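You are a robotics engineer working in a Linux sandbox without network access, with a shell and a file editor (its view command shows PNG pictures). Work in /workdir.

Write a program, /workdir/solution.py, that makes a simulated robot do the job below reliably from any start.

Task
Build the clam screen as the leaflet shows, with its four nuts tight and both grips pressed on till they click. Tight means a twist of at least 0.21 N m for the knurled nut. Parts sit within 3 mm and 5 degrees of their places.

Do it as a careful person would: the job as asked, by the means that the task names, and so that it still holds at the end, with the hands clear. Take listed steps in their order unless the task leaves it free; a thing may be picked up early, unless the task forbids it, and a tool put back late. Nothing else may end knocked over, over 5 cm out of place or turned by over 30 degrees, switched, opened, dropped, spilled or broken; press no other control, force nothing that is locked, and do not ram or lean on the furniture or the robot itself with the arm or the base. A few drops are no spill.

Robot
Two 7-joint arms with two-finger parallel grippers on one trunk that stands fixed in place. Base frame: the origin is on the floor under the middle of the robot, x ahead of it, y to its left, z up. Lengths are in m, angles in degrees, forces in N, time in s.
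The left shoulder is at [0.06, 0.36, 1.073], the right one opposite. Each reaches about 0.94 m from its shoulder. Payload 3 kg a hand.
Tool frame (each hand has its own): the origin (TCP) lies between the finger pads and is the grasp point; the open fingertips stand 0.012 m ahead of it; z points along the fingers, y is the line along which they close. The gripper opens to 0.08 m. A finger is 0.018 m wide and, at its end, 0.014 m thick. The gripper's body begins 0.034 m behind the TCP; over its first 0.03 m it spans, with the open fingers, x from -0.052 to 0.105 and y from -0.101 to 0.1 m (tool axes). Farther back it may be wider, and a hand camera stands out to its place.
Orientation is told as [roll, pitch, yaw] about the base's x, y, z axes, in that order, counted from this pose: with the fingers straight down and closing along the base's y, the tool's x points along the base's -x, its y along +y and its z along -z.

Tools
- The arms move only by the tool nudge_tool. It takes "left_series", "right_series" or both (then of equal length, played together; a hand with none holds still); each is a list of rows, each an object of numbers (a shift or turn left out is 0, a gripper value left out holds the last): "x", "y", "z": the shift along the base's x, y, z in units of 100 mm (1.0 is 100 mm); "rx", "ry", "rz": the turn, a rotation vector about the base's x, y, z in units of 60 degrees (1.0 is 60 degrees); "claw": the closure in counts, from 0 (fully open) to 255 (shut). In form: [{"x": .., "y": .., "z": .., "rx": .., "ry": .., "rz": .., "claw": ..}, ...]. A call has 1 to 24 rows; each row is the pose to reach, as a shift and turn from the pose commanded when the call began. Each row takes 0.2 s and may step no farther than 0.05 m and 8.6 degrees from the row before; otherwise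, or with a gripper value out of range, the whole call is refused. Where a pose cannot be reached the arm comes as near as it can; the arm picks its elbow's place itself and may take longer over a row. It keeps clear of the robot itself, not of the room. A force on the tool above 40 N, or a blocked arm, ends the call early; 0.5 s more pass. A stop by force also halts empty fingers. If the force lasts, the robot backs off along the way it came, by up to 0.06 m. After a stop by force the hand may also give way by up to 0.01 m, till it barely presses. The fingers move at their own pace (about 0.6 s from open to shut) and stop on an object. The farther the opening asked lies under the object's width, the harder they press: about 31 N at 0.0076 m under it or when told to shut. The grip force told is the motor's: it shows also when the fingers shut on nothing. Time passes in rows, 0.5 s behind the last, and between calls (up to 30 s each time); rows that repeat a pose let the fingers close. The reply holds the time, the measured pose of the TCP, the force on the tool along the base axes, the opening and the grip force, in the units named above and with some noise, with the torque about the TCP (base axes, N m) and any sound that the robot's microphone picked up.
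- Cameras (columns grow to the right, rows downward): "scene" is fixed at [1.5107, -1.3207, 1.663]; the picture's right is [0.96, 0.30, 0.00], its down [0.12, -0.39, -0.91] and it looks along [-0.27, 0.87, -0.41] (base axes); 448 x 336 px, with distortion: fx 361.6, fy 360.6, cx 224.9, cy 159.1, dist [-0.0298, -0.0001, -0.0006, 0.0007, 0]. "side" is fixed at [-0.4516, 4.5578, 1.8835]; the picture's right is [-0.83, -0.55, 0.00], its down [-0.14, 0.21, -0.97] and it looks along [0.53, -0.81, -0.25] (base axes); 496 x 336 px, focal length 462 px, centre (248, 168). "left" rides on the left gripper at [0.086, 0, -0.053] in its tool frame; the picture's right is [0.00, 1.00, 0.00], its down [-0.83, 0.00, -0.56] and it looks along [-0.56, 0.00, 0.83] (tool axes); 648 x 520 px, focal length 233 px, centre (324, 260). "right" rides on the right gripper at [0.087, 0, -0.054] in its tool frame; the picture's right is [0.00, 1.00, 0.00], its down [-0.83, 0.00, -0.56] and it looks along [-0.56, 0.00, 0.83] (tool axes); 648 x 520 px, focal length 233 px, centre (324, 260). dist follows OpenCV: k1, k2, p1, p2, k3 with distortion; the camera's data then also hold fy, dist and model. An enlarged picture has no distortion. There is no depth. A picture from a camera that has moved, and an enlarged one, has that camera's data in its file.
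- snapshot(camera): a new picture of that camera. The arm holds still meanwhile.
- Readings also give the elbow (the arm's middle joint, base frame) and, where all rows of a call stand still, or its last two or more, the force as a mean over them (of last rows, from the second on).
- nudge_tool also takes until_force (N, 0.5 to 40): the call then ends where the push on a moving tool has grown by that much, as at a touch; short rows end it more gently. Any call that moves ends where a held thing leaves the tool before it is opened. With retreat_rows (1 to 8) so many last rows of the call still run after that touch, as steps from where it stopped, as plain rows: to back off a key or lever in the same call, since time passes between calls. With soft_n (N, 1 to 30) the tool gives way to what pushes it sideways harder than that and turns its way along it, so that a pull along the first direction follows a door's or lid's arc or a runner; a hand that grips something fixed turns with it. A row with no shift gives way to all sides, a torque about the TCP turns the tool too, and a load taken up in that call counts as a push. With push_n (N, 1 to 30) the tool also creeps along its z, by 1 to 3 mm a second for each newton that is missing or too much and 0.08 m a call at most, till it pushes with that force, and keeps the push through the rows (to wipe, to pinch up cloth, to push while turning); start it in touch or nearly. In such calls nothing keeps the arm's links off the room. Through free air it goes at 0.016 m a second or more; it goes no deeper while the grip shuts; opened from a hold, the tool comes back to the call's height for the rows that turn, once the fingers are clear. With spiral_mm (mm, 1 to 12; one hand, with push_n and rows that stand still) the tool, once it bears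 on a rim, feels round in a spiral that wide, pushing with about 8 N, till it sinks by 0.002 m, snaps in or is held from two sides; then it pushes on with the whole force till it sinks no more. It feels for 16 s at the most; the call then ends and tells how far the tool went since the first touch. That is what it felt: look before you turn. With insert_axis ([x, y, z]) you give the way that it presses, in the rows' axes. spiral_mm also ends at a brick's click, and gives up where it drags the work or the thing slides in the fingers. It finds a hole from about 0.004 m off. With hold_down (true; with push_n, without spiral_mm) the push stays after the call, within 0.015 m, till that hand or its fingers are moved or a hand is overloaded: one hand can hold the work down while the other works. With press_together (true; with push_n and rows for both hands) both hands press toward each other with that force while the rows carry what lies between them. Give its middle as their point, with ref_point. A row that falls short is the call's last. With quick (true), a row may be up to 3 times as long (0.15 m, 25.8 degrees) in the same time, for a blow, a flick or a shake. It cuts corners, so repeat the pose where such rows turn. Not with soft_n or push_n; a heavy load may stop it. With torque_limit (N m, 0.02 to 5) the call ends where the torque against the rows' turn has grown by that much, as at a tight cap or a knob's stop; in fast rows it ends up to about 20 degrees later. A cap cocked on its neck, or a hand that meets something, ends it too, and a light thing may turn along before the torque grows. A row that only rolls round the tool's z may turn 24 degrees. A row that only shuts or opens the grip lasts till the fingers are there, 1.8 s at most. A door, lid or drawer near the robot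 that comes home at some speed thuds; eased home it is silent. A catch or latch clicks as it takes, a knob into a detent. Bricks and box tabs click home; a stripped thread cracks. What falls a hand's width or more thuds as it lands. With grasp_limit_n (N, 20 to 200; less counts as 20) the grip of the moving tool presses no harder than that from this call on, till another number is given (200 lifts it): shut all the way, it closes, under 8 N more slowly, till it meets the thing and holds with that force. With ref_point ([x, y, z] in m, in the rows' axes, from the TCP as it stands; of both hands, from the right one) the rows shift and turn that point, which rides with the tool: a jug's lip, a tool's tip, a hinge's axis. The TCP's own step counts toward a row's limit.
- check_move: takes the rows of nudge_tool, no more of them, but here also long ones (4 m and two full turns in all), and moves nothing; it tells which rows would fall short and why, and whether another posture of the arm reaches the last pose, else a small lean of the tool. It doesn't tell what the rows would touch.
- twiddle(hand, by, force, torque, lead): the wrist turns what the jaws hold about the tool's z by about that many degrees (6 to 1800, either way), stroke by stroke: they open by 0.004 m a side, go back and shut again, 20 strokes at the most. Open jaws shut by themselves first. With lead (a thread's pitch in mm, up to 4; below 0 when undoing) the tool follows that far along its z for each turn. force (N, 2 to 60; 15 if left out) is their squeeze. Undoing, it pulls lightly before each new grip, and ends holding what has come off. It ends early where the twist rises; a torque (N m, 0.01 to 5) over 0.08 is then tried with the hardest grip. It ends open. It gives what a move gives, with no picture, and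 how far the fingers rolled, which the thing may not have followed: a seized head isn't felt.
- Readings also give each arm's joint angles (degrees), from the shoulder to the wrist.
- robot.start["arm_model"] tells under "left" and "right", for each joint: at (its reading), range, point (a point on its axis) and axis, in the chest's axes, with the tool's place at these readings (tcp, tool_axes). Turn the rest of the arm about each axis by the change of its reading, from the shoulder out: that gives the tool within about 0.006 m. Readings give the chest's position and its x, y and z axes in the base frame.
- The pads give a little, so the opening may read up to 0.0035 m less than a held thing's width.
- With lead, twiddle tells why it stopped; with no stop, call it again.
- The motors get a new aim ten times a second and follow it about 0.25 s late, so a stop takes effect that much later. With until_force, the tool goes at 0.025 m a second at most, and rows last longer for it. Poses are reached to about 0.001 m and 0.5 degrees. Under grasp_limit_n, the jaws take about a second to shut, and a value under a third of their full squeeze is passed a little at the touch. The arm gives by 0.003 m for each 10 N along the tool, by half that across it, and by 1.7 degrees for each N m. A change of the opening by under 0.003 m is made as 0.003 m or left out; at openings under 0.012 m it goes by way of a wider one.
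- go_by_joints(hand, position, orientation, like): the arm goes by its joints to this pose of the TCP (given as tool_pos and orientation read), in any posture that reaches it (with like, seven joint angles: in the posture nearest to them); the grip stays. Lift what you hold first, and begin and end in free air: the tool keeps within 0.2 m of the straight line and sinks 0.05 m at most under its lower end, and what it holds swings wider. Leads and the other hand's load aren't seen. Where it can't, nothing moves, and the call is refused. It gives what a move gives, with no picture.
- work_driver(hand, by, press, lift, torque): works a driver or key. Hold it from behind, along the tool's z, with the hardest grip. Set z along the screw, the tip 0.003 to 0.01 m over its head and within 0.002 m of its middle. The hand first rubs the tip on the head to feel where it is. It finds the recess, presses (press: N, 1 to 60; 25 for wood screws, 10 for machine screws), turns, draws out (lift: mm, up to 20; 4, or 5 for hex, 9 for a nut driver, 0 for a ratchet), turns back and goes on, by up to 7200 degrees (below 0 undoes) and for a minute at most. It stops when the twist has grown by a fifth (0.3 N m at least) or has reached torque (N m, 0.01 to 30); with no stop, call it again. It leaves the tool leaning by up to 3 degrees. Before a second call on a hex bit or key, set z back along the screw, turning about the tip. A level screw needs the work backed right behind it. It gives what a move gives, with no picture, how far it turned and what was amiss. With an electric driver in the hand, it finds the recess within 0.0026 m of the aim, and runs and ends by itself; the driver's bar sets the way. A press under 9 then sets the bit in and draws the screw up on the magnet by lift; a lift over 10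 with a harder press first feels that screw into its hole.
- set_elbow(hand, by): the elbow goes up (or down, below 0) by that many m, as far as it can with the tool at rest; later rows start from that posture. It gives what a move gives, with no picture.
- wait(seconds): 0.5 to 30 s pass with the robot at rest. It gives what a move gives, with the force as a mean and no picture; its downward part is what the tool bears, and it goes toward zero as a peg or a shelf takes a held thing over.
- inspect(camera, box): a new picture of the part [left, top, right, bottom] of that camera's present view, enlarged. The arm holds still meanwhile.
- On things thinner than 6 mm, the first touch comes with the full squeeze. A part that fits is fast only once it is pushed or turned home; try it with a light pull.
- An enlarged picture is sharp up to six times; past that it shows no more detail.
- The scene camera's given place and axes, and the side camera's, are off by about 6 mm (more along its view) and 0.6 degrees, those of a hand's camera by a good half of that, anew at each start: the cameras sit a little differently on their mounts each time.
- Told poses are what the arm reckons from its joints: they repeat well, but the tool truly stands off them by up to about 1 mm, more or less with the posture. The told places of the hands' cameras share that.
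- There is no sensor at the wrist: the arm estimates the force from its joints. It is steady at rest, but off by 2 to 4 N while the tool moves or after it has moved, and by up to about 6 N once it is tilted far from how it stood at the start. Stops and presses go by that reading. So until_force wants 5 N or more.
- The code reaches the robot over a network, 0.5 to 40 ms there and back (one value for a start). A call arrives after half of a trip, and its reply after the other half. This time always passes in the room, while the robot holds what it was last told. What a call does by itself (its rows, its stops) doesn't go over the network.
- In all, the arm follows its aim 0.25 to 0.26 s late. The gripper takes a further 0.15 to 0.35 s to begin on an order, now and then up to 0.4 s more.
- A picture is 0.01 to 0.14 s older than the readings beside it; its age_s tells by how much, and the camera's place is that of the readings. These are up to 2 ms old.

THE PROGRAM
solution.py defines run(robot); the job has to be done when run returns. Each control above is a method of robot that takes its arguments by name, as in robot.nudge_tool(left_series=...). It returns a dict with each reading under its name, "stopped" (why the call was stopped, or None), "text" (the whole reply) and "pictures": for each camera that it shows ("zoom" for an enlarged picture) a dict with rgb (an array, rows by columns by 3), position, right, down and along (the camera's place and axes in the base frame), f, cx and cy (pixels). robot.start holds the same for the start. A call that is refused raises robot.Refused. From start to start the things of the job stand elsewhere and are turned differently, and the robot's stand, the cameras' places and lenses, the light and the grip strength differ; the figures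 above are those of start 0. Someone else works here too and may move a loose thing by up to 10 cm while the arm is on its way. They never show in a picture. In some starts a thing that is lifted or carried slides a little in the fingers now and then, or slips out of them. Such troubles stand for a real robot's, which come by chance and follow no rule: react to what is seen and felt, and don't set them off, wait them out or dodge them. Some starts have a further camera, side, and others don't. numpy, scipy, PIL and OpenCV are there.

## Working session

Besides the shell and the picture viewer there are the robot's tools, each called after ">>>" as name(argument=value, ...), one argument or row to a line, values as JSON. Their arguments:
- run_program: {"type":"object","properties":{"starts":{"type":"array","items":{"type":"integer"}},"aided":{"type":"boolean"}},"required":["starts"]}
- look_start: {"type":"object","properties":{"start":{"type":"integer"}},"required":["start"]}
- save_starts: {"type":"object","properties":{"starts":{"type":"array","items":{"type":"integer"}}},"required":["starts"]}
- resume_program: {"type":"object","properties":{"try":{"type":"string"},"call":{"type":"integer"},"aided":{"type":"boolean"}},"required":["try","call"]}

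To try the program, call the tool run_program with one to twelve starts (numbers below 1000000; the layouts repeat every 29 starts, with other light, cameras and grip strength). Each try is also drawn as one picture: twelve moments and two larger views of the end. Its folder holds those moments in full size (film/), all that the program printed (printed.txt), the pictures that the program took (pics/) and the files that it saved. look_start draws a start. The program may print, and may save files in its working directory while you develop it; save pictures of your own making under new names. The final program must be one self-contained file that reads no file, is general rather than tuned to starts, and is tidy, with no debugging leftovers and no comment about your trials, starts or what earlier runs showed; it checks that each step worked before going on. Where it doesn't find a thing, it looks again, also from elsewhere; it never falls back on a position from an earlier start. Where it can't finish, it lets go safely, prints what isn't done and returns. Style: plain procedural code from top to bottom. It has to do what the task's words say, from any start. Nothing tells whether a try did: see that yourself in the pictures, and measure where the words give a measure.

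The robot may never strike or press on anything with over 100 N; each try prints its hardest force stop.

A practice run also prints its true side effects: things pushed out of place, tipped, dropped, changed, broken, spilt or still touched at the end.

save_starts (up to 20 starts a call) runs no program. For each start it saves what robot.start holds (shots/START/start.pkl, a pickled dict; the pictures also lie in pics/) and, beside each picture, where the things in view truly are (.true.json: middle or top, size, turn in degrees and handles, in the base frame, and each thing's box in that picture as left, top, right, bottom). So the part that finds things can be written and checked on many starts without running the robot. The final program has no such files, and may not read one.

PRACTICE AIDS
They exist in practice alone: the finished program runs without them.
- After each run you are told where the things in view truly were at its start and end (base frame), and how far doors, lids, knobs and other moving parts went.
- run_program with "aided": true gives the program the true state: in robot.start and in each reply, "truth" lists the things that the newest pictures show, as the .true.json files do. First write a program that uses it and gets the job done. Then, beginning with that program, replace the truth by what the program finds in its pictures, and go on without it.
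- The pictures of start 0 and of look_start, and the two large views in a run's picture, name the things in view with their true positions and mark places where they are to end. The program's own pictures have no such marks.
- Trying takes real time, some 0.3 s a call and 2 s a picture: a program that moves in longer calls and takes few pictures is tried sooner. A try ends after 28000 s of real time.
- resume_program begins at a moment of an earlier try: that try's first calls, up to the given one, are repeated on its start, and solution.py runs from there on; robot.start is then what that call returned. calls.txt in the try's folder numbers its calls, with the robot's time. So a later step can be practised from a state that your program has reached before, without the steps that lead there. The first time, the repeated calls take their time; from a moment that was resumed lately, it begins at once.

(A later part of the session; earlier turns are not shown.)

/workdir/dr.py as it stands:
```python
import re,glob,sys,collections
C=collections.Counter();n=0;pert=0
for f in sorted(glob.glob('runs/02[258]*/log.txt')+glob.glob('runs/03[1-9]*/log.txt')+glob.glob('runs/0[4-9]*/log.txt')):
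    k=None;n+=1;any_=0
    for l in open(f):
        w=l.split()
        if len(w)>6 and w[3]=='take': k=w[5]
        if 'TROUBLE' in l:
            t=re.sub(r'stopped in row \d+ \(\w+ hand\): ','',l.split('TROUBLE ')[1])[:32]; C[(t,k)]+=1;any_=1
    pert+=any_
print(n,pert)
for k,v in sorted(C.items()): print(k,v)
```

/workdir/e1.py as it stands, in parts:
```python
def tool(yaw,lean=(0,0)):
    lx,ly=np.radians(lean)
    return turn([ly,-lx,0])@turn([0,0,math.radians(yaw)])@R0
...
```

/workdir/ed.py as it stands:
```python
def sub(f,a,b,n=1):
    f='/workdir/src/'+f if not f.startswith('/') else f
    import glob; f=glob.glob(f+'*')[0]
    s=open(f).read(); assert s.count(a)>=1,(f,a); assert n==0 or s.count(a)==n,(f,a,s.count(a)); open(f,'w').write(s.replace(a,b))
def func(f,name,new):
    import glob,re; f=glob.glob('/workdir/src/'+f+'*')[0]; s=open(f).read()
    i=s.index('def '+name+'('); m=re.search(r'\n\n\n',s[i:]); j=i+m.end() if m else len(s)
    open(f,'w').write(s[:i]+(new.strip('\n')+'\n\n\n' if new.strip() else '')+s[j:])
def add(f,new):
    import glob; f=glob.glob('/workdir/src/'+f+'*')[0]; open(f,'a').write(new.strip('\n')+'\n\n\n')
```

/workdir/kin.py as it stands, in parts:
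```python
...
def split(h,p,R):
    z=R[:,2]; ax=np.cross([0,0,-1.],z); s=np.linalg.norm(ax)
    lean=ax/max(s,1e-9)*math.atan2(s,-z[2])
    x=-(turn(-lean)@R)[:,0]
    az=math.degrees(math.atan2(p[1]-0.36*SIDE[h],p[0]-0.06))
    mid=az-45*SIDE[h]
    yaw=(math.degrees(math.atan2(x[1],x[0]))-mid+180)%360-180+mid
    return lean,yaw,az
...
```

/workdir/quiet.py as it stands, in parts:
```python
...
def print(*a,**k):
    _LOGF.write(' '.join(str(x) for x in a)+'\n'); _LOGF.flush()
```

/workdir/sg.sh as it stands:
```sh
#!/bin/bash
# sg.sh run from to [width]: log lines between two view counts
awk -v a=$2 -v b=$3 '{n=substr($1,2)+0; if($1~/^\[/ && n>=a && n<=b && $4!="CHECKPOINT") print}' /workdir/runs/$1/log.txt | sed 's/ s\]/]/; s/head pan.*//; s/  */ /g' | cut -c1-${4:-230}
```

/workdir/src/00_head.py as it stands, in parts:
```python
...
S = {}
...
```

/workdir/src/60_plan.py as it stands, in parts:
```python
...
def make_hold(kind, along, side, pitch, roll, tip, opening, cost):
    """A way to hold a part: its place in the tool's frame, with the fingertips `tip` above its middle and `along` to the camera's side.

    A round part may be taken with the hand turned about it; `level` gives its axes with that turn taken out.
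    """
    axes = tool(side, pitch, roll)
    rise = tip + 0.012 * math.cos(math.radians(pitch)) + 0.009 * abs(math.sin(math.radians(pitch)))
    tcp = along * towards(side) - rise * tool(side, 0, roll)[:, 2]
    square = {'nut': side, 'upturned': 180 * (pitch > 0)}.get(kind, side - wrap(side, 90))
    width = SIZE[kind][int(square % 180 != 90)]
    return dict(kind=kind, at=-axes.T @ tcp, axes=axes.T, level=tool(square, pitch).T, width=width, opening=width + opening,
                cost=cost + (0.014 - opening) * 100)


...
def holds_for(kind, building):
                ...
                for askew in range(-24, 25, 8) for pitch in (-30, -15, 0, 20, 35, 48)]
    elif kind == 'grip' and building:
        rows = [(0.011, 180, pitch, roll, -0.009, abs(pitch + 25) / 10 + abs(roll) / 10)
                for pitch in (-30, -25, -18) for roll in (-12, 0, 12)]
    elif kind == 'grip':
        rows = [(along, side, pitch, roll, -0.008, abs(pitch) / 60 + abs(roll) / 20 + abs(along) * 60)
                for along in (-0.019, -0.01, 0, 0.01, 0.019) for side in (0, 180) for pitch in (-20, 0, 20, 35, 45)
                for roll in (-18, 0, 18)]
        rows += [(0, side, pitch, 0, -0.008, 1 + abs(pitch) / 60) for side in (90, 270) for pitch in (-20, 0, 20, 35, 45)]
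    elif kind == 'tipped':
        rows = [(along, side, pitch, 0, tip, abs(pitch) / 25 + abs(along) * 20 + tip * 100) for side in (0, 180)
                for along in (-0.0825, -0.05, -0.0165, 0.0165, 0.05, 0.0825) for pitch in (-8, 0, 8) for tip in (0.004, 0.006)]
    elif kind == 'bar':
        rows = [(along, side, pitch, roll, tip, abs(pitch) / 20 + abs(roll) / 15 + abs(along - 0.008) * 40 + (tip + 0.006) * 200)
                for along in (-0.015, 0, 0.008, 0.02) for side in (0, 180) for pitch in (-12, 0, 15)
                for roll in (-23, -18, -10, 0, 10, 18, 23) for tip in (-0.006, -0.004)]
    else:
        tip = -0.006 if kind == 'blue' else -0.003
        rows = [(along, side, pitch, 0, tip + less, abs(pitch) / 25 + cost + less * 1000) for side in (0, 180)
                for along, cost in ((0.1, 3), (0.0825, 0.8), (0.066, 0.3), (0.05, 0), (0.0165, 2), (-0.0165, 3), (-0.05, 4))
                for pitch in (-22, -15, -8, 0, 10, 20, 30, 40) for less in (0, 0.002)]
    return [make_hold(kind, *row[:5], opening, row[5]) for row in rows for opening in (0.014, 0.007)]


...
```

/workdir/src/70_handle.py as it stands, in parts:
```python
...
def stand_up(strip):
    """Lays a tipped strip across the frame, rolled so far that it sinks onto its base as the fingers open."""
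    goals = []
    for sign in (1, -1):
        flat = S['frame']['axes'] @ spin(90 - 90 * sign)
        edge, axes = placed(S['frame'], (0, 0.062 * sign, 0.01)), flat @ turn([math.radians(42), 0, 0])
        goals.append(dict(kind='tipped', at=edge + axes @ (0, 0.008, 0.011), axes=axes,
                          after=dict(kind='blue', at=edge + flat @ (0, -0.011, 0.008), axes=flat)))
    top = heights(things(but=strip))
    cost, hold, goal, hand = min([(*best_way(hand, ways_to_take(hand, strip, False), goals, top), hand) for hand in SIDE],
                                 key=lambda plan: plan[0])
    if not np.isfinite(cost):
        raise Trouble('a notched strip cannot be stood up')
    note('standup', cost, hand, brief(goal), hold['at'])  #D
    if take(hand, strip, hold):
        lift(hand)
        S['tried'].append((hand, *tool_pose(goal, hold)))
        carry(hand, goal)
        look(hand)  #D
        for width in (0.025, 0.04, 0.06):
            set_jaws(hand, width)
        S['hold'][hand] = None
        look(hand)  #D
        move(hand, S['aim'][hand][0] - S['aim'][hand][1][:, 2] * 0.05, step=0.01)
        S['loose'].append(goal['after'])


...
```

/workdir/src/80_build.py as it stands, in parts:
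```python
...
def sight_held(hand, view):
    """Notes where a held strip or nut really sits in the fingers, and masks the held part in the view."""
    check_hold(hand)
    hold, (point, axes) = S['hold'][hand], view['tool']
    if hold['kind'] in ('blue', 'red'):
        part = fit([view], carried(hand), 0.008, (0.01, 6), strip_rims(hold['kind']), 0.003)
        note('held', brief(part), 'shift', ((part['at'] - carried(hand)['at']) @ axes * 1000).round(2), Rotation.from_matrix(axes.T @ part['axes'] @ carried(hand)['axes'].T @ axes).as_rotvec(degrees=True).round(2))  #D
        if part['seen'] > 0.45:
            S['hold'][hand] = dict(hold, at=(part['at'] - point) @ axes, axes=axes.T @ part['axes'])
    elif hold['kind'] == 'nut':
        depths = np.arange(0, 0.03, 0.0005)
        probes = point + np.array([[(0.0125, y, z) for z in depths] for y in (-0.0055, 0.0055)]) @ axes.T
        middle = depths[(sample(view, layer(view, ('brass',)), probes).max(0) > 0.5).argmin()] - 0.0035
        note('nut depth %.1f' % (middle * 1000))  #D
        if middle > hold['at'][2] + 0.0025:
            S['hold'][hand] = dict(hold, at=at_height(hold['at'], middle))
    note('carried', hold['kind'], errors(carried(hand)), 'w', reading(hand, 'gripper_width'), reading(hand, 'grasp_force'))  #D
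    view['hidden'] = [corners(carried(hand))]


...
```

```bash
cd /workdir; python3 - <<'E'
import re,glob
import numpy as np
for kind in ('bar','blue','red','grip','nut'):
    rows=[]
    for f in sorted(glob.glob('runs/02[258]*/log.txt')+glob.glob('runs/031*/log.txt')):
        for l in open(f):
            m=re.match(r'\[(\d+) .*carried %s E(\S+?),(\S+?),(\S+) '%kind,l)
            if m: rows.append((f[5:-8],int(m[1]),float(m[2]),float(m[3]),float(m[4])))
    a=np.array([r[2:] for r in rows]); 
    print(kind,len(rows),[r for r in rows if max(abs(r[2]),abs(r[3]),abs(r[4]))>=3][:40])
E
ls runs/031_start48/; cat runs/031_start48/printed.txt | head -20; ls runs/034_start95 runs/032_start15
```

```text
bar 666 [('022_start0', 69, -2.0, -0.0, -3.0), ('022_start0', 70, -1.0, 1.0, -3.0), ('028_start24', 68, -0.0, 1.0, -3.0), ('028_start28', 49, -0.0, -1.0, -4.0), ('028_start28', 50, 0.0, -1.0, -4.0), ('028_start28', 51, 1.0, -0.0, -3.0), ('028_start28', 52, 1.0, -0.0, -4.0), ('028_start28', 53, 1.0, -0.0, -4.0), ('028_start28', 54, 0.0, -0.0, -4.0), ('031_start203', 54, -3.0, 0.0, 1.0)]
blue 188 [('022_start1', 40, 0.0, 1.0, -3.0), ('022_start3', 34, 0.0, -4.0, 1.0), ('025_start22', 36, 0.0, 0.0, -5.0), ('031_start234', 42, 0.0, -0.0, 3.0)]
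red 206 [('022_start13', 96, -0.0, -1.0, -4.0), ('022_start13', 97, 0.0, -2.0, 5.0), ('022_start4', 83, -1.0, 0.0, -4.0), ('025_start15', 82, 0.0, 18.0, 1.0), ('025_start15', 83, -0.0, 32.0, 2.0), ('025_start15', 84, -1.0, 33.0, 4.0), ('025_start15', 85, -0.0, 34.0, 0.0), ('025_start15', 86, -2.0, 33.0, 1.0), ('025_start15', 87, -3.0, 34.0, -2.0), ('025_start15', 94, -0.0, 0.0, -4.0), ('025_start15', 95, -0.0, 0.0, -4.0), ('025_start16', 91, -1.0, -1.0, 3.0), ('028_start131', 104, -1.0, 3.0, 0.0), ('028_start131', 105, -1.0, 3.0, 1.0), ('028_start131', 106, -1.0, 3.0, -0.0), ('028_start131', 107, -1.0, 4.0, 1.0), ('028_start131', 108, -1.0, 3.0, 0.0), ('028_start131', 109, -1.0, 3.0, 0.0), ('028_start19', 103, 0.0, -0.0, 3.0), ('028_start5', 94, -1.0, -0.0, 3.0), ('031_start234', 96, 0.0, 0.0, -3.0), ('031_start32', 102, 1.0, -1.0, 3.0)]
grip 166 []
nut 243 [('025_start16', 107, 1.0, 0.0, -3.0), ('025_start28', 127, 3.0, 1.0, 8.0), ('025_start28', 128, 3.0, 1.0, 7.0), ('025_start7', 124, -1.0, 2.0, 8.0), ('025_start7', 125, -1.0, 2.0, 8.0)]
bar.pkl
blue.pkl
calls.txt
film.png
grip.pkl
log.txt
nut.pkl
printed.txt
red.pkl
solution.py
state.pkl
stock0.pkl
The screen is built.
runs/032_start15:
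blue.pkl
calls.txt
film.png
log.txt
printed.txt
solution.py
state.pkl
stock0.pkl
stock1.pkl
stock10.pkl
stock11.pkl
stock2.pkl
stock3.pkl
stock4.pkl
stock5.pkl
stock6.pkl
stock7.pkl
stock8.pkl
stock9.pkl

runs/034_start95:
blue.pkl
calls.txt
film.png
log.txt
printed.txt
solution.py
state.pkl
stock0.pkl
stock1.pkl
stock10.pkl
stock2.pkl
stock3.pkl
stock4.pkl
stock5.pkl
stock6.pkl
stock7.pkl
stock8.pkl
stock9.pkl
```

```bash
cd /workdir; python3 lg.py 032 1100; grep -n 'stock frame' runs/032_start15/log.txt | cut -c1-260 | head -8; ls runs/032_*/views.pkl runs/03[34]*/views.pkl
```

```text
1 |sh@17 |sh@19 |sh@21 |sh@23 |sh@25 |sh@27 |DRAG |Lbl@33  |Lbl@39 !blue 0.04! <<dropped lift < fill < build@42 c161>> |UP@46 |sh@50 <<the hands cannot get at a notched strip fill@53 c201>> <<the hands cannot get at a notched strip fill@57 c213>> <<the hands cannot get at a notched strip fill@61 c225>> <<the hands cannot get at a notched strip fill@65 c238>> |sh@69 <<the hands cannot get at a notched strip fill@72 c258>> END 577s
11 |sh@17 |sh@19 |sh@21 |sh@23 |DRAG |Lbl@29 !blue 0.11! <<dropped lift < fill < build@32 c118>> <<the hands cannot get at a notched strip fill@36 c130>> <<the hands cannot get at a notched strip fill@40 c142>> <<the hands cannot get at a notched strip fill@44 c154>> <<the hands cannot get at a notched strip fill@48 c167>> <<the hands cannot get at a notched strip fill@52 c179>> END 421s
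13 |sh@18 |sh@20 |sh@22 |sh@24 |sh@26 |sh@28 |DRAG |Lbl@34  |Lbl@40 !blue 0.01! <<dropped lift < fill < build@43 c171>> |Lbl@47  |Rba@53 !bar 0.12! <<dropped lift < fill < build@55 c223>> |Rba@59  |Rba@64  |Rba@69  |Rba@74 !bar 0.04! <<dropped lift < fill < build@76 c309>> |Rba@80  |Rba@85  <<the hands cannot get at a bar fill < build@90 c362>> <<the hands cannot get at a bar fill < build@94 c376>> <<the hands cannot get at a bar fill < build@98 c389>> <<the hands cannot get at a bar fill < build@102 c401>> <<the hands cannot get at a bar fill < build@106 c414>> <<the hands cannot get at a bar fill < build@110 c426>> END 865s
15 |sh@17 |sh@19 |sh@21 |sh@23 |DRAG |Lbl@29  |Lbl@35 !blue 0.11! <<dropped lift < fill < build@38 c142>> |Lbl@42  |Rba@48  |Rba@53 !bar 0.07! <<dropped lift < fill < build@55 c212>> |Rba@59  |Rba@64  |Rba@69 <<the fingers do not get round the bar take < @71 c269>> |Rba@75 !bar 0.09! <<dropped lift < fill < build@77 c296>> |Rba@81  |Rba@86 <<the fingers do not get round the bar take < @88 c335>> |Rba@92 <<the fingers do not hold the bar check_hold <@94 c355>> |Rba@98  |Rba@103  <<a bar is not in sight fill < build@108 c415>> <<a bar is not in sight fill < build@112 c429>> <<a bar is not in sight fill < build@116 c441>> <<a bar is not in sight fill < build@120 c453>> <<a bar is not in sight fill < build@124 c465>> <<a bar is not in sight fill < build@128 c478>> END 972s
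17 |sh@17 |sh@19 |sh@21 |sh@23 |DRAG |Lbl@29  |Lbl@35 !blue 0.04! <<dropped lift < fill < build@38 c142>> |Lbl@42  |Rba@48  |Rba@53 !bar 0.1! <<dropped lift < fill < build@55 c211>> |Rba@59  |Rba@64  |Rba@69 !bar 0.01! <<dropped lift < fill < build@71 c277>> |sh@75 |Rba@78  |Rba@83  |Rba@88  |Rba@93  |Lre@98  |Lre@104 !red 0.06! <<dropped lift < fill < build@107 c421>> |Lre@111  |Lnu@117 5.9 |Rnu@121 6.0 |Rnu@125 6.1 |Lnu@129 <<the fingers do not hold the nut check_hold <@131 c526>> |Lnu@135 5.0 |Lgr@139 !grip 0.04! <<dropped lift < fill < build@141 c574>> |Lgr@145 8.5 t0.3 !heard: snap! p-0.9 |Rgr@151 !grip 0.11! <<dropped lift < fill < build@153 c632>> |sh@157 |Rgr@159 8.5 t0.2 !heard: snap! p-1.3 END 1257s
18 |sh@18 |sh@20 |sh@22 |sh@24 |sh@26 |DRAG |Lbl@32  |Lbl@38 !blue 0.13! <<dropped lift < fill < build@41 c158>> |Lbl@45  |Rba@51  |Rba@56  |Rba@61 !bar 0.09! <<dropped lift < fill < build@63 c248>> |Rba@67  |Rba@72 <<the fingers do not hold the bar check_hold <@74 c286>> |Rba@78  |Rba@83 !bar 0.12! <<dropped lift < fill < build@85 c337>> |Rba@89  |Rba@94  |Rba@99  |Lre@104 !red 0.11! <<dropped lift < fill < build@107 c430>> |Lre@111  |Lre@117  |Lnu@123 5.9 |Rnu@127 5.1 |Lnu@131 5.9 |Rnu@135 4.8 |Lgr@139 !grip 0.02! <<dropped lift < fill < build@141 c585>> |Lgr@145 7.2 t0.3 !heard: snap! p-0.8 <<the hands cannot get at a grip fill < build@151 c631>> <<the hands cannot get at a grip fill < build@155 c642>> <<the hands cannot get at a grip fill < build@159 c655>> <<the hands cannot get at a grip fill < build@163 c668>> <<the hands cannot get at a grip fill < build@167 c680>> <<the hands cannot get at a grip fill < build@171 c693>> END 1287s
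20 |sh@18 |sh@20 |sh@22 |sh@24 |DRAG |Lbl@30  |Lbl@36 !blue 0.08! <<dropped lift < fill < build@39 c143>> |UP@43 <<the hands cannot get at a notched strip fill@47 c172>> <<the hands cannot get at a notched strip fill@51 c185>> <<the hands cannot get at a notched strip fill@55 c198>> <<the hands cannot get at a notched strip fill@59 c210>> <<the hands cannot get at a notched strip fill@63 c222>> END 488s
21 |sh@17 |sh@19 |sh@21 |DRAG |Lbl@27 !blue 0.06! <<dropped lift < fill < build@30 c107>> |UP@34 |Rbl@38  |Lbl@44  |Rba@50 !bar 0.03! <<dropped lift < fill < build@52 c196>> |Rba@56  |Rba@61  |Rba@66  |Rba@71  |Rba@76  |Rba@81 !bar 0.05! <<dropped lift < fill < build@83 c323>> |Rba@87 <<the fingers do not get round the bar take < @89 c344>> |Rba@93  |Rba@98  |Lre@103 !red 0.11! !heard: thud! <<dropped lift < fill < build@106 c419>> |Lre@110  <<the hands cannot get at a clamp strip fill <@116 c452>> <<the hands cannot get at a clamp strip fill <@120 c465>> <<the hands cannot get at a clamp strip fill <@124 c478>> <<the hands cannot get at a clamp strip fill <@128 c490>> <<the hands cannot get at a clamp strip fill <@132 c502>> <<the hands cannot get at a clamp strip fill <@136 c514>> END 1009s
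22 |sh@17 |sh@19 |sh@21 <<the fingers do not hold the nut check_hold <@23 c74>> |sh@27 |DRAG |Lbl@33  |Lbl@39 !blue 0.12! <<dropped lift < fill < build@42 c152>> |Lbl@46  |Rba@52  |Rba@57 !bar 0.13! <<dropped lift < fill < build@59 c220>> |Rba@63  |Rba@68  |Rba@73  |Rba@78  |Rba@83  |Rba@88 !bar 0.06! <<dropped lift < fill < build@90 c346>> |Rba@94  |Lre@99  |Lre@105 !red 0.04! <<dropped lift < fill < build@108 c423>> |Lre@112  |Lnu@118 5.7 |Rnu@122 5.8 |Lnu@126 5.6 |Rnu@130 5.6 |Lgr@134 !grip 0.08! <<dropped lift < fill < build@136 c556>> |Lgr@140 7.7 t0.1 !heard: snap! p-1.0 |Rgr@146 !grip 0.01! <<dropped lift < fill < build@148 c616>> |sh@152 |Rgr@154 8.1 t0.4 !heard: snap! p-1.2 END 1229s
23 |sh@17 |sh@19 |sh@21 |sh@23 |DRAG |Lbl@29 !blue 0.1! <<dropped lift < fill < build@32 c121>> |Lbl@36  <<the hands cannot get at a notched strip fill@42 c155>> <<the hands cannot get at a notched strip fill@46 c168>> <<the hands cannot get at a notched strip fill@50 c180>> <<the hands cannot get at a notched strip fill@54 c193>> <<the hands cannot get at a notched strip fill@58 c205>> <<the hands cannot get at a notched strip fill@62 c218>> END 499s
10:[17 c38 61s] stock frame [0.7846 0.0421 0.7293] y90.35 t-0.1 seen 0.90 miss 0.86 bl bl ba ba ba ba ba ba ba re re nu nu nu nu gr gr  ['E-1,-0,1 y-0 t0', 'E-1,-0,1 y-0 t0', 'E-1,2,2 y0 t90', 'E-0,0,-0 y0 t90', 'E-1,1,0 y0 t90', 'E-1,0,0 y0 t90', 'E-0,0,-1 y1
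61:[42 c155 296s] stock frame [0.6611 0.0295 0.7297] y90.05 t0.1 seen 0.99 miss 0.64 bl ba ba ba ba ba ba ba re re nu nu nu nu gr gr  ['E-1,-0,-0 y-0 t0', 'E-1,1,1 y1 t90', 'E-1,-0,-1 y0 t90', 'E-0,-0,-0 y0 t90', 'E-0,1,-0 y1 t90', 'E-1,0,0 y1 t90', 'E-1,1,-0 
97:[59 c223 422s] stock frame [0.6614 0.0296 0.7305] y90.09 t0.0 seen 0.97 miss 0.72 ba ba ba ba ba ba re re nu nu nu nu gr gr  ['E-0,0,1 y0 t90', 'E0,-0,-1 y0 t90', 'E-0,1,1 y0 t90', 'E-0,0,0 y1 t90', 'E-1,-0,1 y28 t96', 'E-0,0,-0 y1 t90', 'E-0,0,1 y0 t3', 'E
126:[75 c283 533s] stock frame [0.6611 0.0296 0.7301] y90.12 t0.1 seen 0.88 miss 1.08 ba ba ba ba re re nu nu nu gr gr  ['E-1,-0,2 y28 t96', 'E-1,0,0 y1 t90', 'E-1,-1,-1 y0 t90', 'E-1,0,-1 y-0 t90', 'E-0,0,2 y0 t3', 'E-0,0,1 y-0 t0', 'E-1,1,0 t0', 'X', 'X', 'E
138:[81 c309 586s] stock frame [0.6612 0.0296 0.7304] y90.12 t0.1 seen 0.95 miss 0.94 ba ba ba ba re re nu nu nu nu gr gr  ['E-0,1,-0 y-0 t90', 'E-1,1,1 y0 t90', 'E-1,-0,-1 y36 t98', 'E-1,-0,1 y28 t96', 'E-0,0,1 y-0 t3', 'E-1,0,0 y-0 t0', 'E-1,1,0 t0', 'X', 'X
158:[92 c348 662s] stock frame [0.6611 0.0296 0.7306] y90.10 t0.1 seen 0.95 miss 0.70 ba ba ba re re nu nu nu nu gr gr  ['E-1,0,1 y0 t90', 'E-1,-0,-0 y36 t98', 'E-1,-1,0 y28 t96', 'E-0,0,1 y-0 t3', 'E-0,0,0 y-0 t0', 'E-1,1,0 t0', 'X', 'X', 'E-0,1,0 t0', 'E-1,0
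170:[98 c373 718s] stock frame [0.6612 0.0294 0.7304] y90.12 t0.0 seen 0.94 miss 0.79 ba ba re re nu nu nu nu gr gr  ['E-0,-1,-0 y-19 t94', 'E1,-0,-2 y35 t98', 'E-0,-1,2 y-0 t3', 'E-1,-1,2 y-0 t0', 'E-1,1,0 t0', 'X', 'X', 'E-0,1,0 t0', 'E-0,-1,0 y82 t88', 'E-1
197:[112 c429 822s] stock frame [0.6614 0.0297 0.7302] y90.06 t-0.0 seen 0.85 miss 0.93 re re nu nu nu gr gr  ['E-1,-0,2 y-0 t3', 'E-1,0,1 y-0 t0', 'E-1,1,0 t0', 'X', 'X', 'E-0,0,-0 y83 t88', 'E-1,0,-0 y79 t88']
runs/032_start1/views.pkl
runs/032_start11/views.pkl
runs/032_start20/views.pkl
runs/032_start23/views.pkl
runs/033_start14/views.pkl
runs/033_start16/views.pkl
runs/033_start21/views.pkl
runs/034_start203/views.pkl
runs/034_start32/views.pkl
```

```bash
cd /workdir; python3 - <<'E'
import cv2
im=cv2.imread('runs/032_start15/film.png'); print(im.shape)
E
./sg.sh 032_start15 86 103 200 | grep -v 'seated\|frame frame\|felt\|entry\|carried' | head -40
```

```text
(1000, 1280, 3)
[86 c329 630s] plan 2.65 right bar [ 0.6449 -0.1797 0.7379] y67.36 t5.5 seen 0.89 miss 0.93 bar [0.6612 0.0634 0.752 ] y0.15 t-0.0 [ 1. -11. 0.]
[88 c333 635s] take right bar [ 0.6449 -0.1797 0.7379] y67.36 t5.5 seen 0.89 miss 0.93 -> bar [ 0.644 -0.1788 0.7391] y67.25 t6.2 seen 0.91 miss 0.87 E-0,-1,-0 y28 t96 hold [-0.008 -0. 0.006] 0.026 2.
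[88 c335 639s] TROUBLE the fingers do not get round the bar take < fill < build
[92 c348 662s] lie {'nut': '1.000', 'leaning': '0.973', 'on edge': '0.918', 'upturned': '0.911'}
[92 c348 662s] lie {'nut': '1.000', 'leaning': '0.963', 'on edge': '0.956', 'upturned': '0.909'}
[92 c348 662s] lie {'nut': '1.000', 'leaning': '0.941', 'on edge': '0.884', 'upturned': '0.850'}
[92 c348 662s] lie {'nut': '1.000', 'leaning': '0.958', 'on edge': '0.907', 'upturned': '0.881'}
[92 c348 662s] stock frame [0.6611 0.0296 0.7306] y90.10 t0.1 seen 0.95 miss 0.70 ba ba ba re re nu nu nu nu gr gr ['E-1,0,1 y0 t90', 'E-1,-0,-0 y36 t98', 'E-1,-1,0 y28 t96', 'E-0,0,1 y-0 t3', 'E-0,0,
[92 c348 662s] plan 2.725 right bar [ 0.7787 -0.2469 0.7384] y67.78 t7.8 seen 0.91 miss 0.97 bar [0.6611 0.0625 0.7526] y0.10 t0.0 [ 7. -3. 0.]
[94 c352 680s] take right bar [ 0.7787 -0.2469 0.7384] y67.78 t7.8 seen 0.91 miss 0.97 -> bar [ 0.779 -0.2465 0.7374] y68.36 t9.0 seen 1.00 miss 0.59 E-1,-1,1 y36 t98 hold [-0.008 0. 0.008] 0.026 2.65
[94 c355 686s] gripped r [ 0.7755 -0.2548 0.7439] off [-0.1 0.2 -0.1] F [0.4, -0.8, -1.5] T [0.12, 0.07, 0.21] w 0.0204 38.1 
[94 c355 686s] TROUBLE the fingers do not hold the bar check_hold < take < fill < build
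[94 c358 692s] set r [ 0.776 -0.2553 0.7446] off [ 0.6 -0.3 0.3] F [-0.6, -1.0, -0.4] T [0.1, -0.3, -0.17] w 0.0204 38.3 
[98 c373 718s] lie {'nut': '1.000', 'leaning': '0.938', 'on edge': '0.877', 'upturned': '0.885'}
[98 c373 718s] lie {'nut': '1.000', 'leaning': '0.969', 'on edge': '0.952', 'upturned': '0.918'}
[98 c373 718s] lie {'nut': '1.000', 'leaning': '0.939', 'on edge': '0.927', 'upturned': '0.919'}
[98 c373 718s] lie {'nut': '1.000', 'leaning': '0.945', 'on edge': '0.903', 'upturned': '0.907'}
[98 c373 718s] stock frame [0.6612 0.0294 0.7304] y90.12 t0.0 seen 0.94 miss 0.79 ba ba re re nu nu nu nu gr gr ['E-0,-1,-0 y-19 t94', 'E1,-0,-2 y35 t98', 'E-0,-1,2 y-0 t3', 'E-1,-1,2 y-0 t0', 'E-1,1,
[98 c373 718s] plan 2.958 right bar [ 0.8292 -0.476 0.7313] y71.64 t2.9 seen 0.96 miss 0.70 bar [0.6611 0.0624 0.7524] y0.12 t-0.0 [ 3. -1. 0.]
[100 c378 737s] take right bar [ 0.8292 -0.476 0.7313] y71.64 t2.9 seen 0.96 miss 0.70 -> bar [ 0.8288 -0.4775 0.7313] y72.14 t4.0 seen 0.96 miss 0.44 E0,0,-0 y-19 t94 hold [-0.008 0. 0.008] 0.026 2.8
[100 c381 742s] gripped r [ 0.8255 -0.4853 0.739 ] off [-0.7 0.3 0.3] F [-0.9, -1.1, 0.0] T [0.04, -0.07, -0.07] w 0.0111 37.7 
[102 c392 762s] down 0.5 [-0.7 -0.7 -0.7] False
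[103 c395 765s] plan 2.735 right bar [ 0.7775 -0.2508 0.7393] y68.12 t7.6 seen 0.92 miss 0.87 bar [0.6612 0.0964 0.752 ] y0.13 t-0.0 [ 7. -3. 0.]
```

```bash
cd /workdir; python3 - <<'E'
import cv2
im=cv2.imread('runs/032_start15/film.png'); cv2.imwrite('v/a.png',im[520:,:])
E
```

```text
(no output)
```

View /workdir/v/a.png

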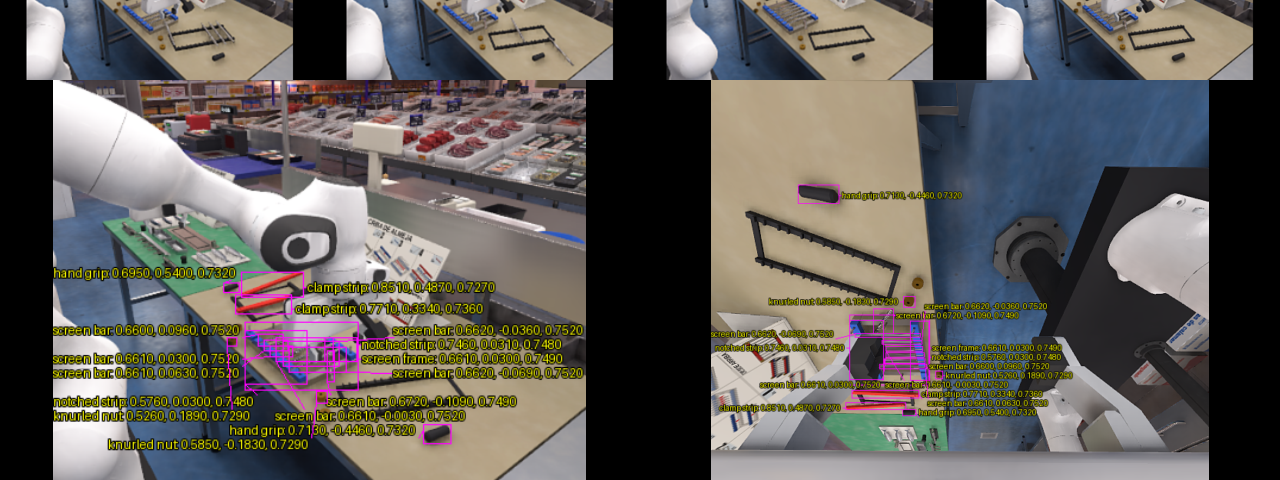

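```bash
cd /workdir; sed -i "s#runs/03\[1-9\]\*/log.txt#runs/031*/log.txt#; s#runs/0\[4-9\]\*/log.txt#runs/03[6-9]*/log.txt#" dr.py; python3 dr.py; python3 lg.py 031 1000 | grep -o '^[0-9]* \|<<[^>]*>>\|![^!]*!' | grep -v snap | tr '\n' ' '
```

```text
48 31
('a bar does not go into its seat ', 'bar') 1
('a clamp strip does not go into i', 'red') 1
('a clamp strip is not in sight fi', 'red') 4
('a clamp strip is not seen in its', 'red') 1
('a clamp strip is not where it wa', 'red') 1
('a grip cannot be moved shift_par', 'nut') 5
('a nut cannot be moved shift_part', 'nut') 1
('a nut does not get tight screw_d', 'nut') 2
('a nut does not go into its seat ', 'nut') 3
('a nut is not in sight fill < bui', 'nut') 6
('a nut is not on its stud screw_d', 'nut') 1
('a nut is not on its stud tighten', 'nut') 2
('a nut is not where it was seen t', 'nut') 6
('an arm fell short play < advance', 'nut') 1
('an arm fell short play < travel ', 'grip') 6
('an arm fell short play < travel ', 'nut') 5
('an arm fell short play < travel ', 'on') 1
('the arm was blocked (forearm on ', 'nut') 1
('the fingers do not hold the grip', 'grip') 3
('the fingers do not hold the nut ', 'nut') 7
('the force on the tool changed by', 'grip') 5
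('the force on the tool changed by', 'nut') 2
('the force on the tool passed its', 'grip') 1
('the force on the tool passed its', 'leaning') 1
('the force on the tool passed its', 'nut') 1
('the frame is not where it was se', 'red') 2
('the hands cannot get at a clamp ', 'red') 3
('the hands cannot get at a grip f', 'grip') 6
('the hands cannot get at a notche', 'blue') 2
('the held thing left the tool; th', 'blue') 2
('the held thing left the tool; th', 'grip') 3
('the held thing left the tool; th', 'nut') 14
('the held thing left the tool; th', 'red') 4
('the nut has left the fingers car', 'nut') 1
('the work does not advance build\n', 'grip') 1
('the work does not advance build\n', 'leaning') 1
('the work does not advance build\n', 'on') 1
32  ! 6 (right hand): the held thing left t! <<stopped in row 6 (right hand): the held thin@27 c100>> ! 6 (left hand): the held thing left th! <<stopped in row 6 (left hand): the held thing@87 c341>> ! 5 (left hand): the held thing left th! <<stopped in row 5 (left hand): the held thing@115 c525>> 45  48  64  95  <<stopped in row 7 (right hand): the force on @97 c423>> 126  157  188  ! 5 (right hand): the held thing left t! <<stopped in row 5 (right hand): the held thin@96 c409>> 203  234  ! 4 (left hand): the held thing left th! <<stopped in row 4 (left hand): the held thing@88 c342>> ! 5 (left hand): the held thing left th! <<stopped in row 5 (left hand): the held thing@100 c386>> 265  299  
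```

```bash
cd /workdir; python3 lg.py 034 700; grep -n 'TROUBLE' runs/034_start203/log.txt | head -5 | cut -c1-200; ./sg.sh 034_start203 33 46 220 | grep -v '^\S* \S* \S* lie' | head -40
```

```text
32 |sh@17 |sh@19 |sh@21 |sh@23 |sh@25 |DRAG |Lbl@31  <<the hands cannot get at a notched strip fill@37 c144>> <<the hands cannot get at a notched strip fill@41 c157>> |sh@45 <<the hands cannot get at a notched strip fill@48 c176>> <<the hands cannot get at a notched strip fill@52 c189>> <<the hands cannot get at a notched strip fill@56 c201>> <<the hands cannot get at a notched strip fill@60 c213>> END 510s
95 |sh@17 |sh@19 |sh@21 |sh@23 |sh@25 |DRAG |Lbl@31 <<the fingers do not hold the notched strip ch@34 c130>> |Lbl@38  |Lbl@44  |Rba@50 <<the fingers do not hold the bar check_hold <@52 c200>> |Rba@56 drawn  |Rba@61  |Rba@66  <<the hands cannot get at a bar fill < build@71 c282>> |Rba@75  <<the hands cannot get at a bar fill < build@80 c317>> <<the hands cannot get at a bar fill < build@84 c331>> |Rba@88  <<the hands cannot get at a bar fill < build@93 c365>> <<the hands cannot get at a bar fill < build@97 c378>> <<the hands cannot get at a bar fill < build@101 c392>> <<the hands cannot get at a bar fill < build@105 c405>> <<the hands cannot get at a bar fill < build@109 c417>> <<the hands canno
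157 |sh@17 |sh@19 |sh@21 |sh@23 ! 6 (left hand): the held thing left th! <<stopped in row 6 (left hand): the held thing@25 c86>> |sh@29 |sh@31 |DRAG |Lbl@37  |Lbl@43  |Rba@49 <<the fingers do not hold the bar check_hold <@51 c196>> |Rba@55  <<the hands cannot get at a bar fill < build@60 c234>> <<the hands cannot get at a bar fill < build@64 c247>> <<the hands cannot get at a bar fill < build@68 c260>> <<the hands cannot get at a bar fill < build@72 c272>> |sh@76 |Rba@79  |Rba@84  |Rba@89  |Rba@94  |Rba@99  |Rba@104  |Lre@109 ! 6 (left hand): the held thing left th! <<stopped in row 6 (left hand): the held thing@112 c424>> |Lre@116  |Lre@122  END 950s
203 |sh@17 |sh@19 |sh@21 |sh@23 |DRAG |Lbl@29  <<the hands cannot get at a notched strip fill@35 c131>> |Lbl@39 23.6 20.2 17.3 <<a notched strip does not go into its seat pu@48 c185>> <<an arm fell short play < advance < move < se@48 c189>> <<an arm fell short play < advance < carry < s@48 c192>> <<an arm fell short play < advance < carry < s@48 c195>> <<an arm fell short play < advance < carry < s@48 c198>> END 400s
49:[35 c131 260s] TROUBLE the hands cannot get at a notched strip fill < build
86:[48 c185 364s] TROUBLE a notched strip does not go into its seat put_in < fill < build
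88:[48 c189 373s] TROUBLE an arm fell short play < advance < move < settle < travel < carry < set_down < free_hands
89:[48 c192 378s] TROUBLE an arm fell short play < advance < carry < set_down < free_hands
90:[48 c195 382s] TROUBLE an arm fell short play < advance < carry < set_down < free_hands
[33 c121 244s] held blue [0.7154 0.0193 0.8231] y-90.10 t0.1 seen 0.00 miss 1.00 shift [0. 0. 0.] [ 0. -0. -0.]
[33 c121 244s] carried blue E1,2,-2 y0 t0 w 0.0218 42.5
[34 c123 246s] held blue [ 0.7606 -0.021 0.8032] y-90.00 t0.1 seen 0.00 miss 1.00 shift [0. 0. 0.] [ 0. 0. -0.]
[34 c123 246s] carried blue E0,2,-2 y0 t0 w 0.0218 42.7
[34 c123 246s] frame frame [ 0.6754 -0.02 0.73 ] y89.95 t0.0 seen 0.98 miss 0.41 E-0,0,0 y0 t0 [0.14 0.25 2.38]
[34 c125 248s] entry l [0.7607 0.1223 0.794 ] off [ 0.1 -0.6 -0. ] F [1.1, -0.4, -0.3] T [0.19, 0.31, 0.04] w 0.0218 43.3 
[34 c127 254s] felt 32.6 [0.1 0. 1. ] False
[34 c128 257s] down 1.2 [3.5 0. 3.4] False
[35 c131 260s] seated blue 1 1.00 0.9
[35 c131 260s] TROUBLE the hands cannot get at a notched strip fill < build
[39 c144 284s] seated blue 4 0.00 0.0
[39 c144 284s] stock frame [ 0.6775 -0.0202 0.7301] y90.04 t-0.0 seen 0.88 miss 1.30 bl ba ba ba ba ba ba ba re re nu nu nu nu gr gr ['E-1,1,-0 y-0 t0', 'E-1,1,-1 y0 t90', 'E-1,0,-2 y1 t90', 'E-0,0,-2 y1 t90', 'E0,1,-3 y
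[39 c144 284s] plan 5.073 left blue [0.7868 0.159 0.7402] y-0.64 t-0.2 seen 0.95 miss 0.83 blue [ 0.5925 -0.0202 0.7481] y90.04 t-0.0 [ -0. -40. 0.]
[42 c150 305s] take left blue [0.7868 0.159 0.7402] y-0.64 t-0.2 seen 0.95 miss 0.83 -> blue [0.7854 0.1595 0.7443] y-0.69 t-1.9 seen 0.88 miss 0.88 E1,1,-4 y-0 t0 hold [-0.1015 0. -0.0735] 0.036 5.034
[42 c153 311s] gripped l [0.9106 0.1571 0.7495] off [-0. -0.9 0.3] F [-0.2, -0.2, 3.2] T [0.07, 0.39, 0.14] w 0.0219 42.9 
[43 c157 319s] held blue [ 0.6379 -0.0226 0.809 ] y90.07 t2.0 seen 1.00 miss 0.43 shift [-10.11 0.36 11.01] [ 0.11 2.1 -0.13]
[43 c157 319s] carried blue E-1,2,11 y-0 t2 w 0.0219 43.0
[44 c159 320s] held blue [ 0.5918 -0.0208 0.7891] y89.91 t3.8 seen 0.93 miss 0.93 shift [-9.07 -0.14 10.92] [ 0.03 3.77 -0.02]
[44 c159 320s] carried blue E-1,3,25 y0 t0 w 0.0219 42.9
[44 c159 320s] frame frame [ 0.6762 -0.0199 0.73 ] y89.70 t-0.0 seen 0.98 miss 0.56 E-1,1,0 y0 t0 [0.1 0.22 1.6 ]
[44 c161 323s] entry l [0.5921 0.1095 0.8139] off [0. 0.1 0.8] F [0.9, 0.8, -1.7] T [0.15, 0.2, 0.25] w 0.0219 42.7 
[44 c163 328s] felt 33.4 [ 0. 0.8 -2.6] False
[44 c164 330s] down 23.6 [ 1.1 0.4 -0.9] True
[45 c167 334s] held blue [ 0.6367 -0.0143 0.8217] y89.54 t0.5 seen 1.00 miss 0.12 shift [-0.31 0.08 0.52] [-0.03 0.35 0.05]
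[45 c167 334s] carried blue E-1,4,25 y-1 t4 w 0.0219 43.1
[46 c169 336s] held blue [ 0.5901 -0.02 0.7933] y89.45 t2.7 seen 0.87 miss 0.84 shift [-5.97 -0.63 7.76] [-0.04 2.58 0.08]
[46 c169 336s] carried blue E-0,5,35 y-0 t4 w 0.0219 42.9
[46 c169 336s] frame frame [ 0.6761 -0.0198 0.73 ] y89.70 t-0.0 seen 0.98 miss 0.39 E-1,1,0 y0 t0 [0.11 0.23 1.76]
[46 c171 338s] entry l [0.5927 0.1116 0.8168] off [ 0.5 -0.1 0. ] F [0.1, 1.1, -1.2] T [0.14, 0.16, 0.17] w 0.0219 42.5 
[46 c173 344s] felt 32.6 [ 0.4 -0.3 -1.9] False
[46 c174 346s] down 20.2 [ 0.4 0.2 -0.2] True
```

```bash
cd /workdir; python3 - <<'E'
import re,glob
import numpy as np
out=[]
for f in sorted(glob.glob('runs/02[58]*/log.txt')+glob.glob('runs/03[124]*/log.txt')):
    for l in open(f):
        m=re.search(r'take \w+ (blue|red).*hold \[([^\]]*)\]',l)
        if m: at=np.array(m[2].split(),float); tot=np.zeros(3); k=m[1]
        m=re.search(r'^\[(\d+).*held (blue|red) .*seen (\S+) .*shift \[([^\]]*)\] \[([^\]]*)\]',l)
        if m and float(m[3])>0.45:
            s=np.array(m[4].split(),float); r=np.radians(np.array(m[5].split(),float))
            tot=tot+s+np.cross(r,-at*1000); out.append((np.linalg.norm(tot),f[5:-8],m[1],k,tot.round(1),at))
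out.sort(key=lambda o:-o[0]); print(len(out), np.percentile([o[0] for o in out],[50,80,90,95]))
for o in out[:40]: print('%.1f'%o[0],*o[1:])
E
```

```text
340 [1.01946239 1.97898676 2.51299791 3.1721503 ]
35.8 025_start15 87 red [-30.9   3.5  17.6] [-0.011   0.      0.0168]
34.5 025_start15 85 red [-30.  -0.  17.] [-0.011   0.      0.0168]
34.3 025_start15 84 red [-29.7  -0.2  17.1] [-0.011   0.      0.0168]
33.9 025_start15 86 red [-29.1   1.9  17.4] [-0.011   0.      0.0168]
31.6 025_start15 83 red [-28.6  -0.5  13.3] [-0.011   0.      0.0168]
23.3 034_start203 48 blue [-16.   -0.5  16.9] [-0.1015  0.     -0.0735]
20.4 034_start203 46 blue [-14.2  -0.5  14.6] [-0.1015  0.     -0.0735]
20.3 034_start203 47 blue [-14.2  -0.   14.4] [-0.1015  0.     -0.0735]
18.4 025_start15 82 red [-16.6  -0.4   8. ] [-0.011   0.      0.0168]
16.4 034_start203 44 blue [-11.6  -0.2  11.5] [-0.1015  0.     -0.0735]
16.2 034_start203 45 blue [-11.5  -0.   11.4] [-0.1015  0.     -0.0735]
10.4 034_start203 43 blue [-7.4 -0.   7.3] [-0.1015  0.     -0.0735]
3.6 025_start18 36 blue [-0.6 -0.1  3.5] [-0.05   0.     0.006]
3.5 025_start18 35 blue [-0.4  0.1  3.5] [-0.05   0.     0.006]
3.2 031_start188 40 blue [-0.1 -0.9  3.1] [-0.05   0.     0.006]
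3.2 028_start27 46 blue [ 0.2 -0.   3.2] [-0.0505  0.     -0.0014]
3.2 032_start18 115 red [ 0.2  0.5 -3.1] [-0.05   0.     0.009]
3.2 031_start188 35 blue [ 0.3 -0.6  3.1] [-0.05   0.     0.006]
3.1 025_start28 40 blue [0.5 0.1 3.1] [-0.05   0.     0.006]
3.1 028_start131 129 red [-0.2 -0.2  3.1] [-0.0595  0.     -0.0317]
3.1 031_start188 41 blue [-0.2 -0.7  3. ] [-0.05   0.     0.006]
3.0 028_start7 39 blue [-0.2 -0.3  3. ] [-0.05   0.     0.006]
2.9 028_start131 128 red [-0.2 -0.1  2.9] [-0.0595  0.     -0.0317]
2.9 028_start27 45 blue [ 0.1 -0.   2.8] [-0.0505  0.     -0.0014]
2.8 031_start234 43 blue [ 0.2 -0.2  2.8] [-0.05   0.     0.006]
2.8 025_start7 90 red [-0.5 -0.2 -2.8] [-0.05   0.     0.009]
2.7 028_start28 40 blue [-0.2 -0.2  2.7] [-0.05   0.     0.006]
2.7 031_start234 42 blue [ 0.3 -0.4  2.7] [-0.05   0.     0.006]
2.7 025_start18 41 blue [-0.6 -0.3  2.6] [-0.05   0.     0.006]
2.7 025_start21 31 blue [-0.   0.1  2.7] [-0.05   0.     0.006]
2.7 025_start20 39 blue [0.4 0.1 2.6] [-0.05   0.     0.006]
2.6 025_start21 36 blue [ 0.2 -0.   2.6] [-0.05   0.     0.006]
2.6 032_start13 39 blue [ 0.4 -0.2  2.5] [-0.05   0.     0.006]
2.5 031_start188 34 blue [ 0.5 -0.4  2.5] [-0.05   0.     0.006]
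2.5 032_start1 38 blue [1.2 0.2 2.2] [-0.05   0.     0.006]
2.5 031_start32 41 blue [ 2.5 -0.1 -0.1] [-0.0462  0.      0.0206]
2.5 031_start188 82 red [-0.5 -0.7  2.3] [-0.05   0.     0.009]
2.4 028_start24 32 blue [2.  0.2 1.3] [-0.05   0.     0.006]
2.4 028_start27 40 blue [0.4 0.1 2.4] [-0.05   0.     0.006]
2.4 025_start20 34 blue [0.5 0.1 2.3] [-0.05   0.     0.006]
```

```bash
cd /workdir; python3 - <<'E'
import re,glob
for f in sorted(glob.glob('runs/02[258]*/log.txt')+glob.glob('runs/03[14]*/log.txt')):
    L=open(f).read().splitlines()
    for i,l in enumerate(L):
        if 'TROUBLE' in l and 'left the tool' in l:
            g=[x for x in L[:i] if ' gripped ' in x][-1]; t=[x for x in L[:i] if '] take ' in x][-1]
            c0=int(re.search(r' c(\d+)',g)[1]); c1=int(re.search(r' c(\d+)',l)[1])
            print(f[5:-8],t.split()[5],'calls after grip',c1-c0,re.search(r'row \d+',l)[0],l.split('now')[-1][-70:] )
E
sed -n 338,343p runs/031_start32/calls.txt | cut -c1-300
```

```text
022_start0 blue calls after grip 1 row 6  the measured one move < lift < fill < build
022_start6 grip calls after grip 2 row 8  the measured one travel < set_down < shift_part < bring_frame < build
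022_start8 nut calls after grip 22 row 8  the measured one travel < set_down < free_hands
025_start19 nut calls after grip 2 row 8 sured one travel < carry < set_down < shift_part < bring_frame < build
025_start22 grip calls after grip 1 row 6  the measured one move < lift < fill < build
025_start22 grip calls after grip 1 row 6  the measured one move < lift < fill < build
025_start28 nut calls after grip 2 row 4  the measured one travel < hover < put_in < fill < build
025_start28 nut calls after grip 1 row 6  the measured one move < lift < fill < build
025_start7 nut calls after grip 2 row 4  the measured one travel < hover < put_in < fill < build
025_start7 nut calls after grip 2 row 6  the measured one travel < hover < put_in < fill < build
028_start131 nut calls after grip 2 row 10 sured one travel < carry < set_down < shift_part < bring_frame < build
028_start131 red calls after grip 2 row 4  the measured one travel < hover < put_in < fill < build
028_start19 blue calls after grip 2 row 4  the measured one travel < hover < put_in < fill < build
028_start19 red calls after grip 2 row 4  the measured one travel < hover < put_in < fill < build
028_start25 nut calls after grip 1 row 6  the measured one move < lift < fill < build
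028_start482 nut calls after grip 2 row 3 sured one travel < carry < set_down < shift_part < bring_frame < build
028_start482 nut calls after grip 1 row 6  the measured one move < lift < shift_part < bring_frame < build
031_start188 nut calls after grip 2 row 5  the measured one travel < hover < put_in < fill < build
031_start234 red calls after grip 2 row 4  the measured one travel < hover < put_in < fill < build
031_start234 nut calls after grip 2 row 5  the measured one travel < hover < put_in < fill < build
031_start32 nut calls after grip 1 row 6  the measured one move < lift < shift_part < bring_frame < build
031_start32 red calls after grip 1 row 6  the measured one move < lift < fill < build
031_start32 nut calls after grip 2 row 5  the measured one travel < hover < put_in < fill < build
034_start157 nut calls after grip 1 row 6  the measured one move < lift < shift_part < bring_frame < build
034_start157 red calls after grip 1 row 6  the measured one move < lift < fill < build
338 628.2 s nudge_tool
339 630.3 s nudge_tool
340 632.1 s nudge_tool
341 633.6 s nudge_tool
342 635.2 s wait
343 636.9 s nudge_tool
```

```bash
cd /workdir; cp -r src src_v7; python3 - <<'E'
from ed import *
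# holds
sub('60',"""    return dict(kind=kind, at=-axes.T @ tcp, axes=axes.T, level=tool(square, pitch).T, width=width, opening=width + opening,
                cost=cost + (0.014 - opening) * 100)""","""    return dict(kind=kind, at=-axes.T @ tcp, axes=axes.T, level=tool(square, pitch).T, tcp=tcp, width=width,
                opening=width + opening, cost=cost + (0.014 - opening) * 100)""")
sub('60',"""        rows += [(0, side, pitch, 0, -0.008, 1 + abs(pitch) / 60) for side in (90, 270) for pitch in (-20, 0, 20, 35, 45)]""",
"""        rows += [(along, side, pitch, 0, -0.008, 1 + abs(pitch) / 60 + abs(along) * 250)
                 for along in (-0.005, 0, 0.005) for side in (90, 270) for pitch in (-20, 0, 20, 35, 45)]""")
sub('60',"""                for along in (-0.0825, -0.05, -0.0165, 0.0165, 0.05, 0.0825) for pitch in (-8, 0, 8) for tip in (0.004, 0.006)]""",
"""                for along in (-0.115, -0.0825, -0.05, -0.0165, 0.0165, 0.05, 0.0825, 0.115)
                for pitch in (-8, 0, 8) for tip in (0.004, 0.006)]""")
sub('60',"""        rows = [(along, side, pitch, roll, tip, abs(pitch) / 20 + abs(roll) / 15 + abs(along - 0.008) * 40 + (tip + 0.006) * 200)
                for along in (-0.015, 0, 0.008, 0.02) for side in (0, 180) for pitch in (-12, 0, 15)
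                for roll in (-23, -18, -10, 0, 10, 18, 23) for tip in (-0.006, -0.004)]""",
"""        rows = [(along, side, pitch, roll, tip, abs(pitch) / 20 + abs(roll) / 15 + cost + (tip + 0.006) * 200)
                for along, cost in ((-0.045, 6), (-0.015, 0.9), (0, 0.3), (0.008, 0), (0.02, 0.5), (0.045, 5))
                for side in (0, 180) for pitch in (-12, 0, 15)
                for roll in (-23, -18, -10, 0, 10, 18, 23) for tip in (-0.006, -0.004)]""")
sub('60',"""                for along, cost in ((0.1, 3), (0.0825, 0.8), (0.066, 0.3), (0.05, 0), (0.0165, 2), (-0.0165, 3), (-0.05, 4))
""","""                for along, cost in ((0.144, 12), (0.135, 10), (0.12, 8), (0.1, 3), (0.0825, 0.8), (0.066, 0.3), (0.05, 0),
                                    (0.0165, 2), (-0.0165, 3), (-0.05, 4), (-0.0825, 9), (-0.115, 13))
""")
# in-hand fit bound
sub('80',"""        if part['seen'] > 0.45:
""","""        if part['seen'] > 0.45 and np.linalg.norm((point - part['at']) @ part['axes'] - hold['tcp']) < 0.0055:
""")
# stand up away from a seated strip
sub('70',"""    for sign in (1, -1):
        flat =""","""    for sign in [np.sign(seat['at'][1]) for seat in S['seats'] if seat['kind'] == 'blue' and not seat['filled']]:
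        flat =""")
E
grep -n "def plan_part" -A14 src/80_build.py
```

```text
19:def plan_part(seat):
20-    """The easiest (cost, hold, goal, hand, part) for filling a seat."""
21-    kind = seat['kind']
22-    goals = [seat_goal(seat, yaw, 0.008 * (kind == 'grip')) for yaw in range(0, 360, 20 if kind in ('nut', 'grip') else 180)]
23-    plans = [(np.inf, None, None, None, None)]
24-    for part in loose(kind):
25-        top = heights(things(but=part))
26-        for hand in SIDE:
27-            if reach_from(hand, part['at']) < 0.95:
28-                ways = ways_to_take(hand, part, True)[:24 if kind == 'nut' else 150]
29-                plans.append((*best_way(hand, ways, goals, top), hand, part))
30-    return min(plans, key=lambda plan: plan[0])
31-
32-
33-def sight_held(hand, view):
```

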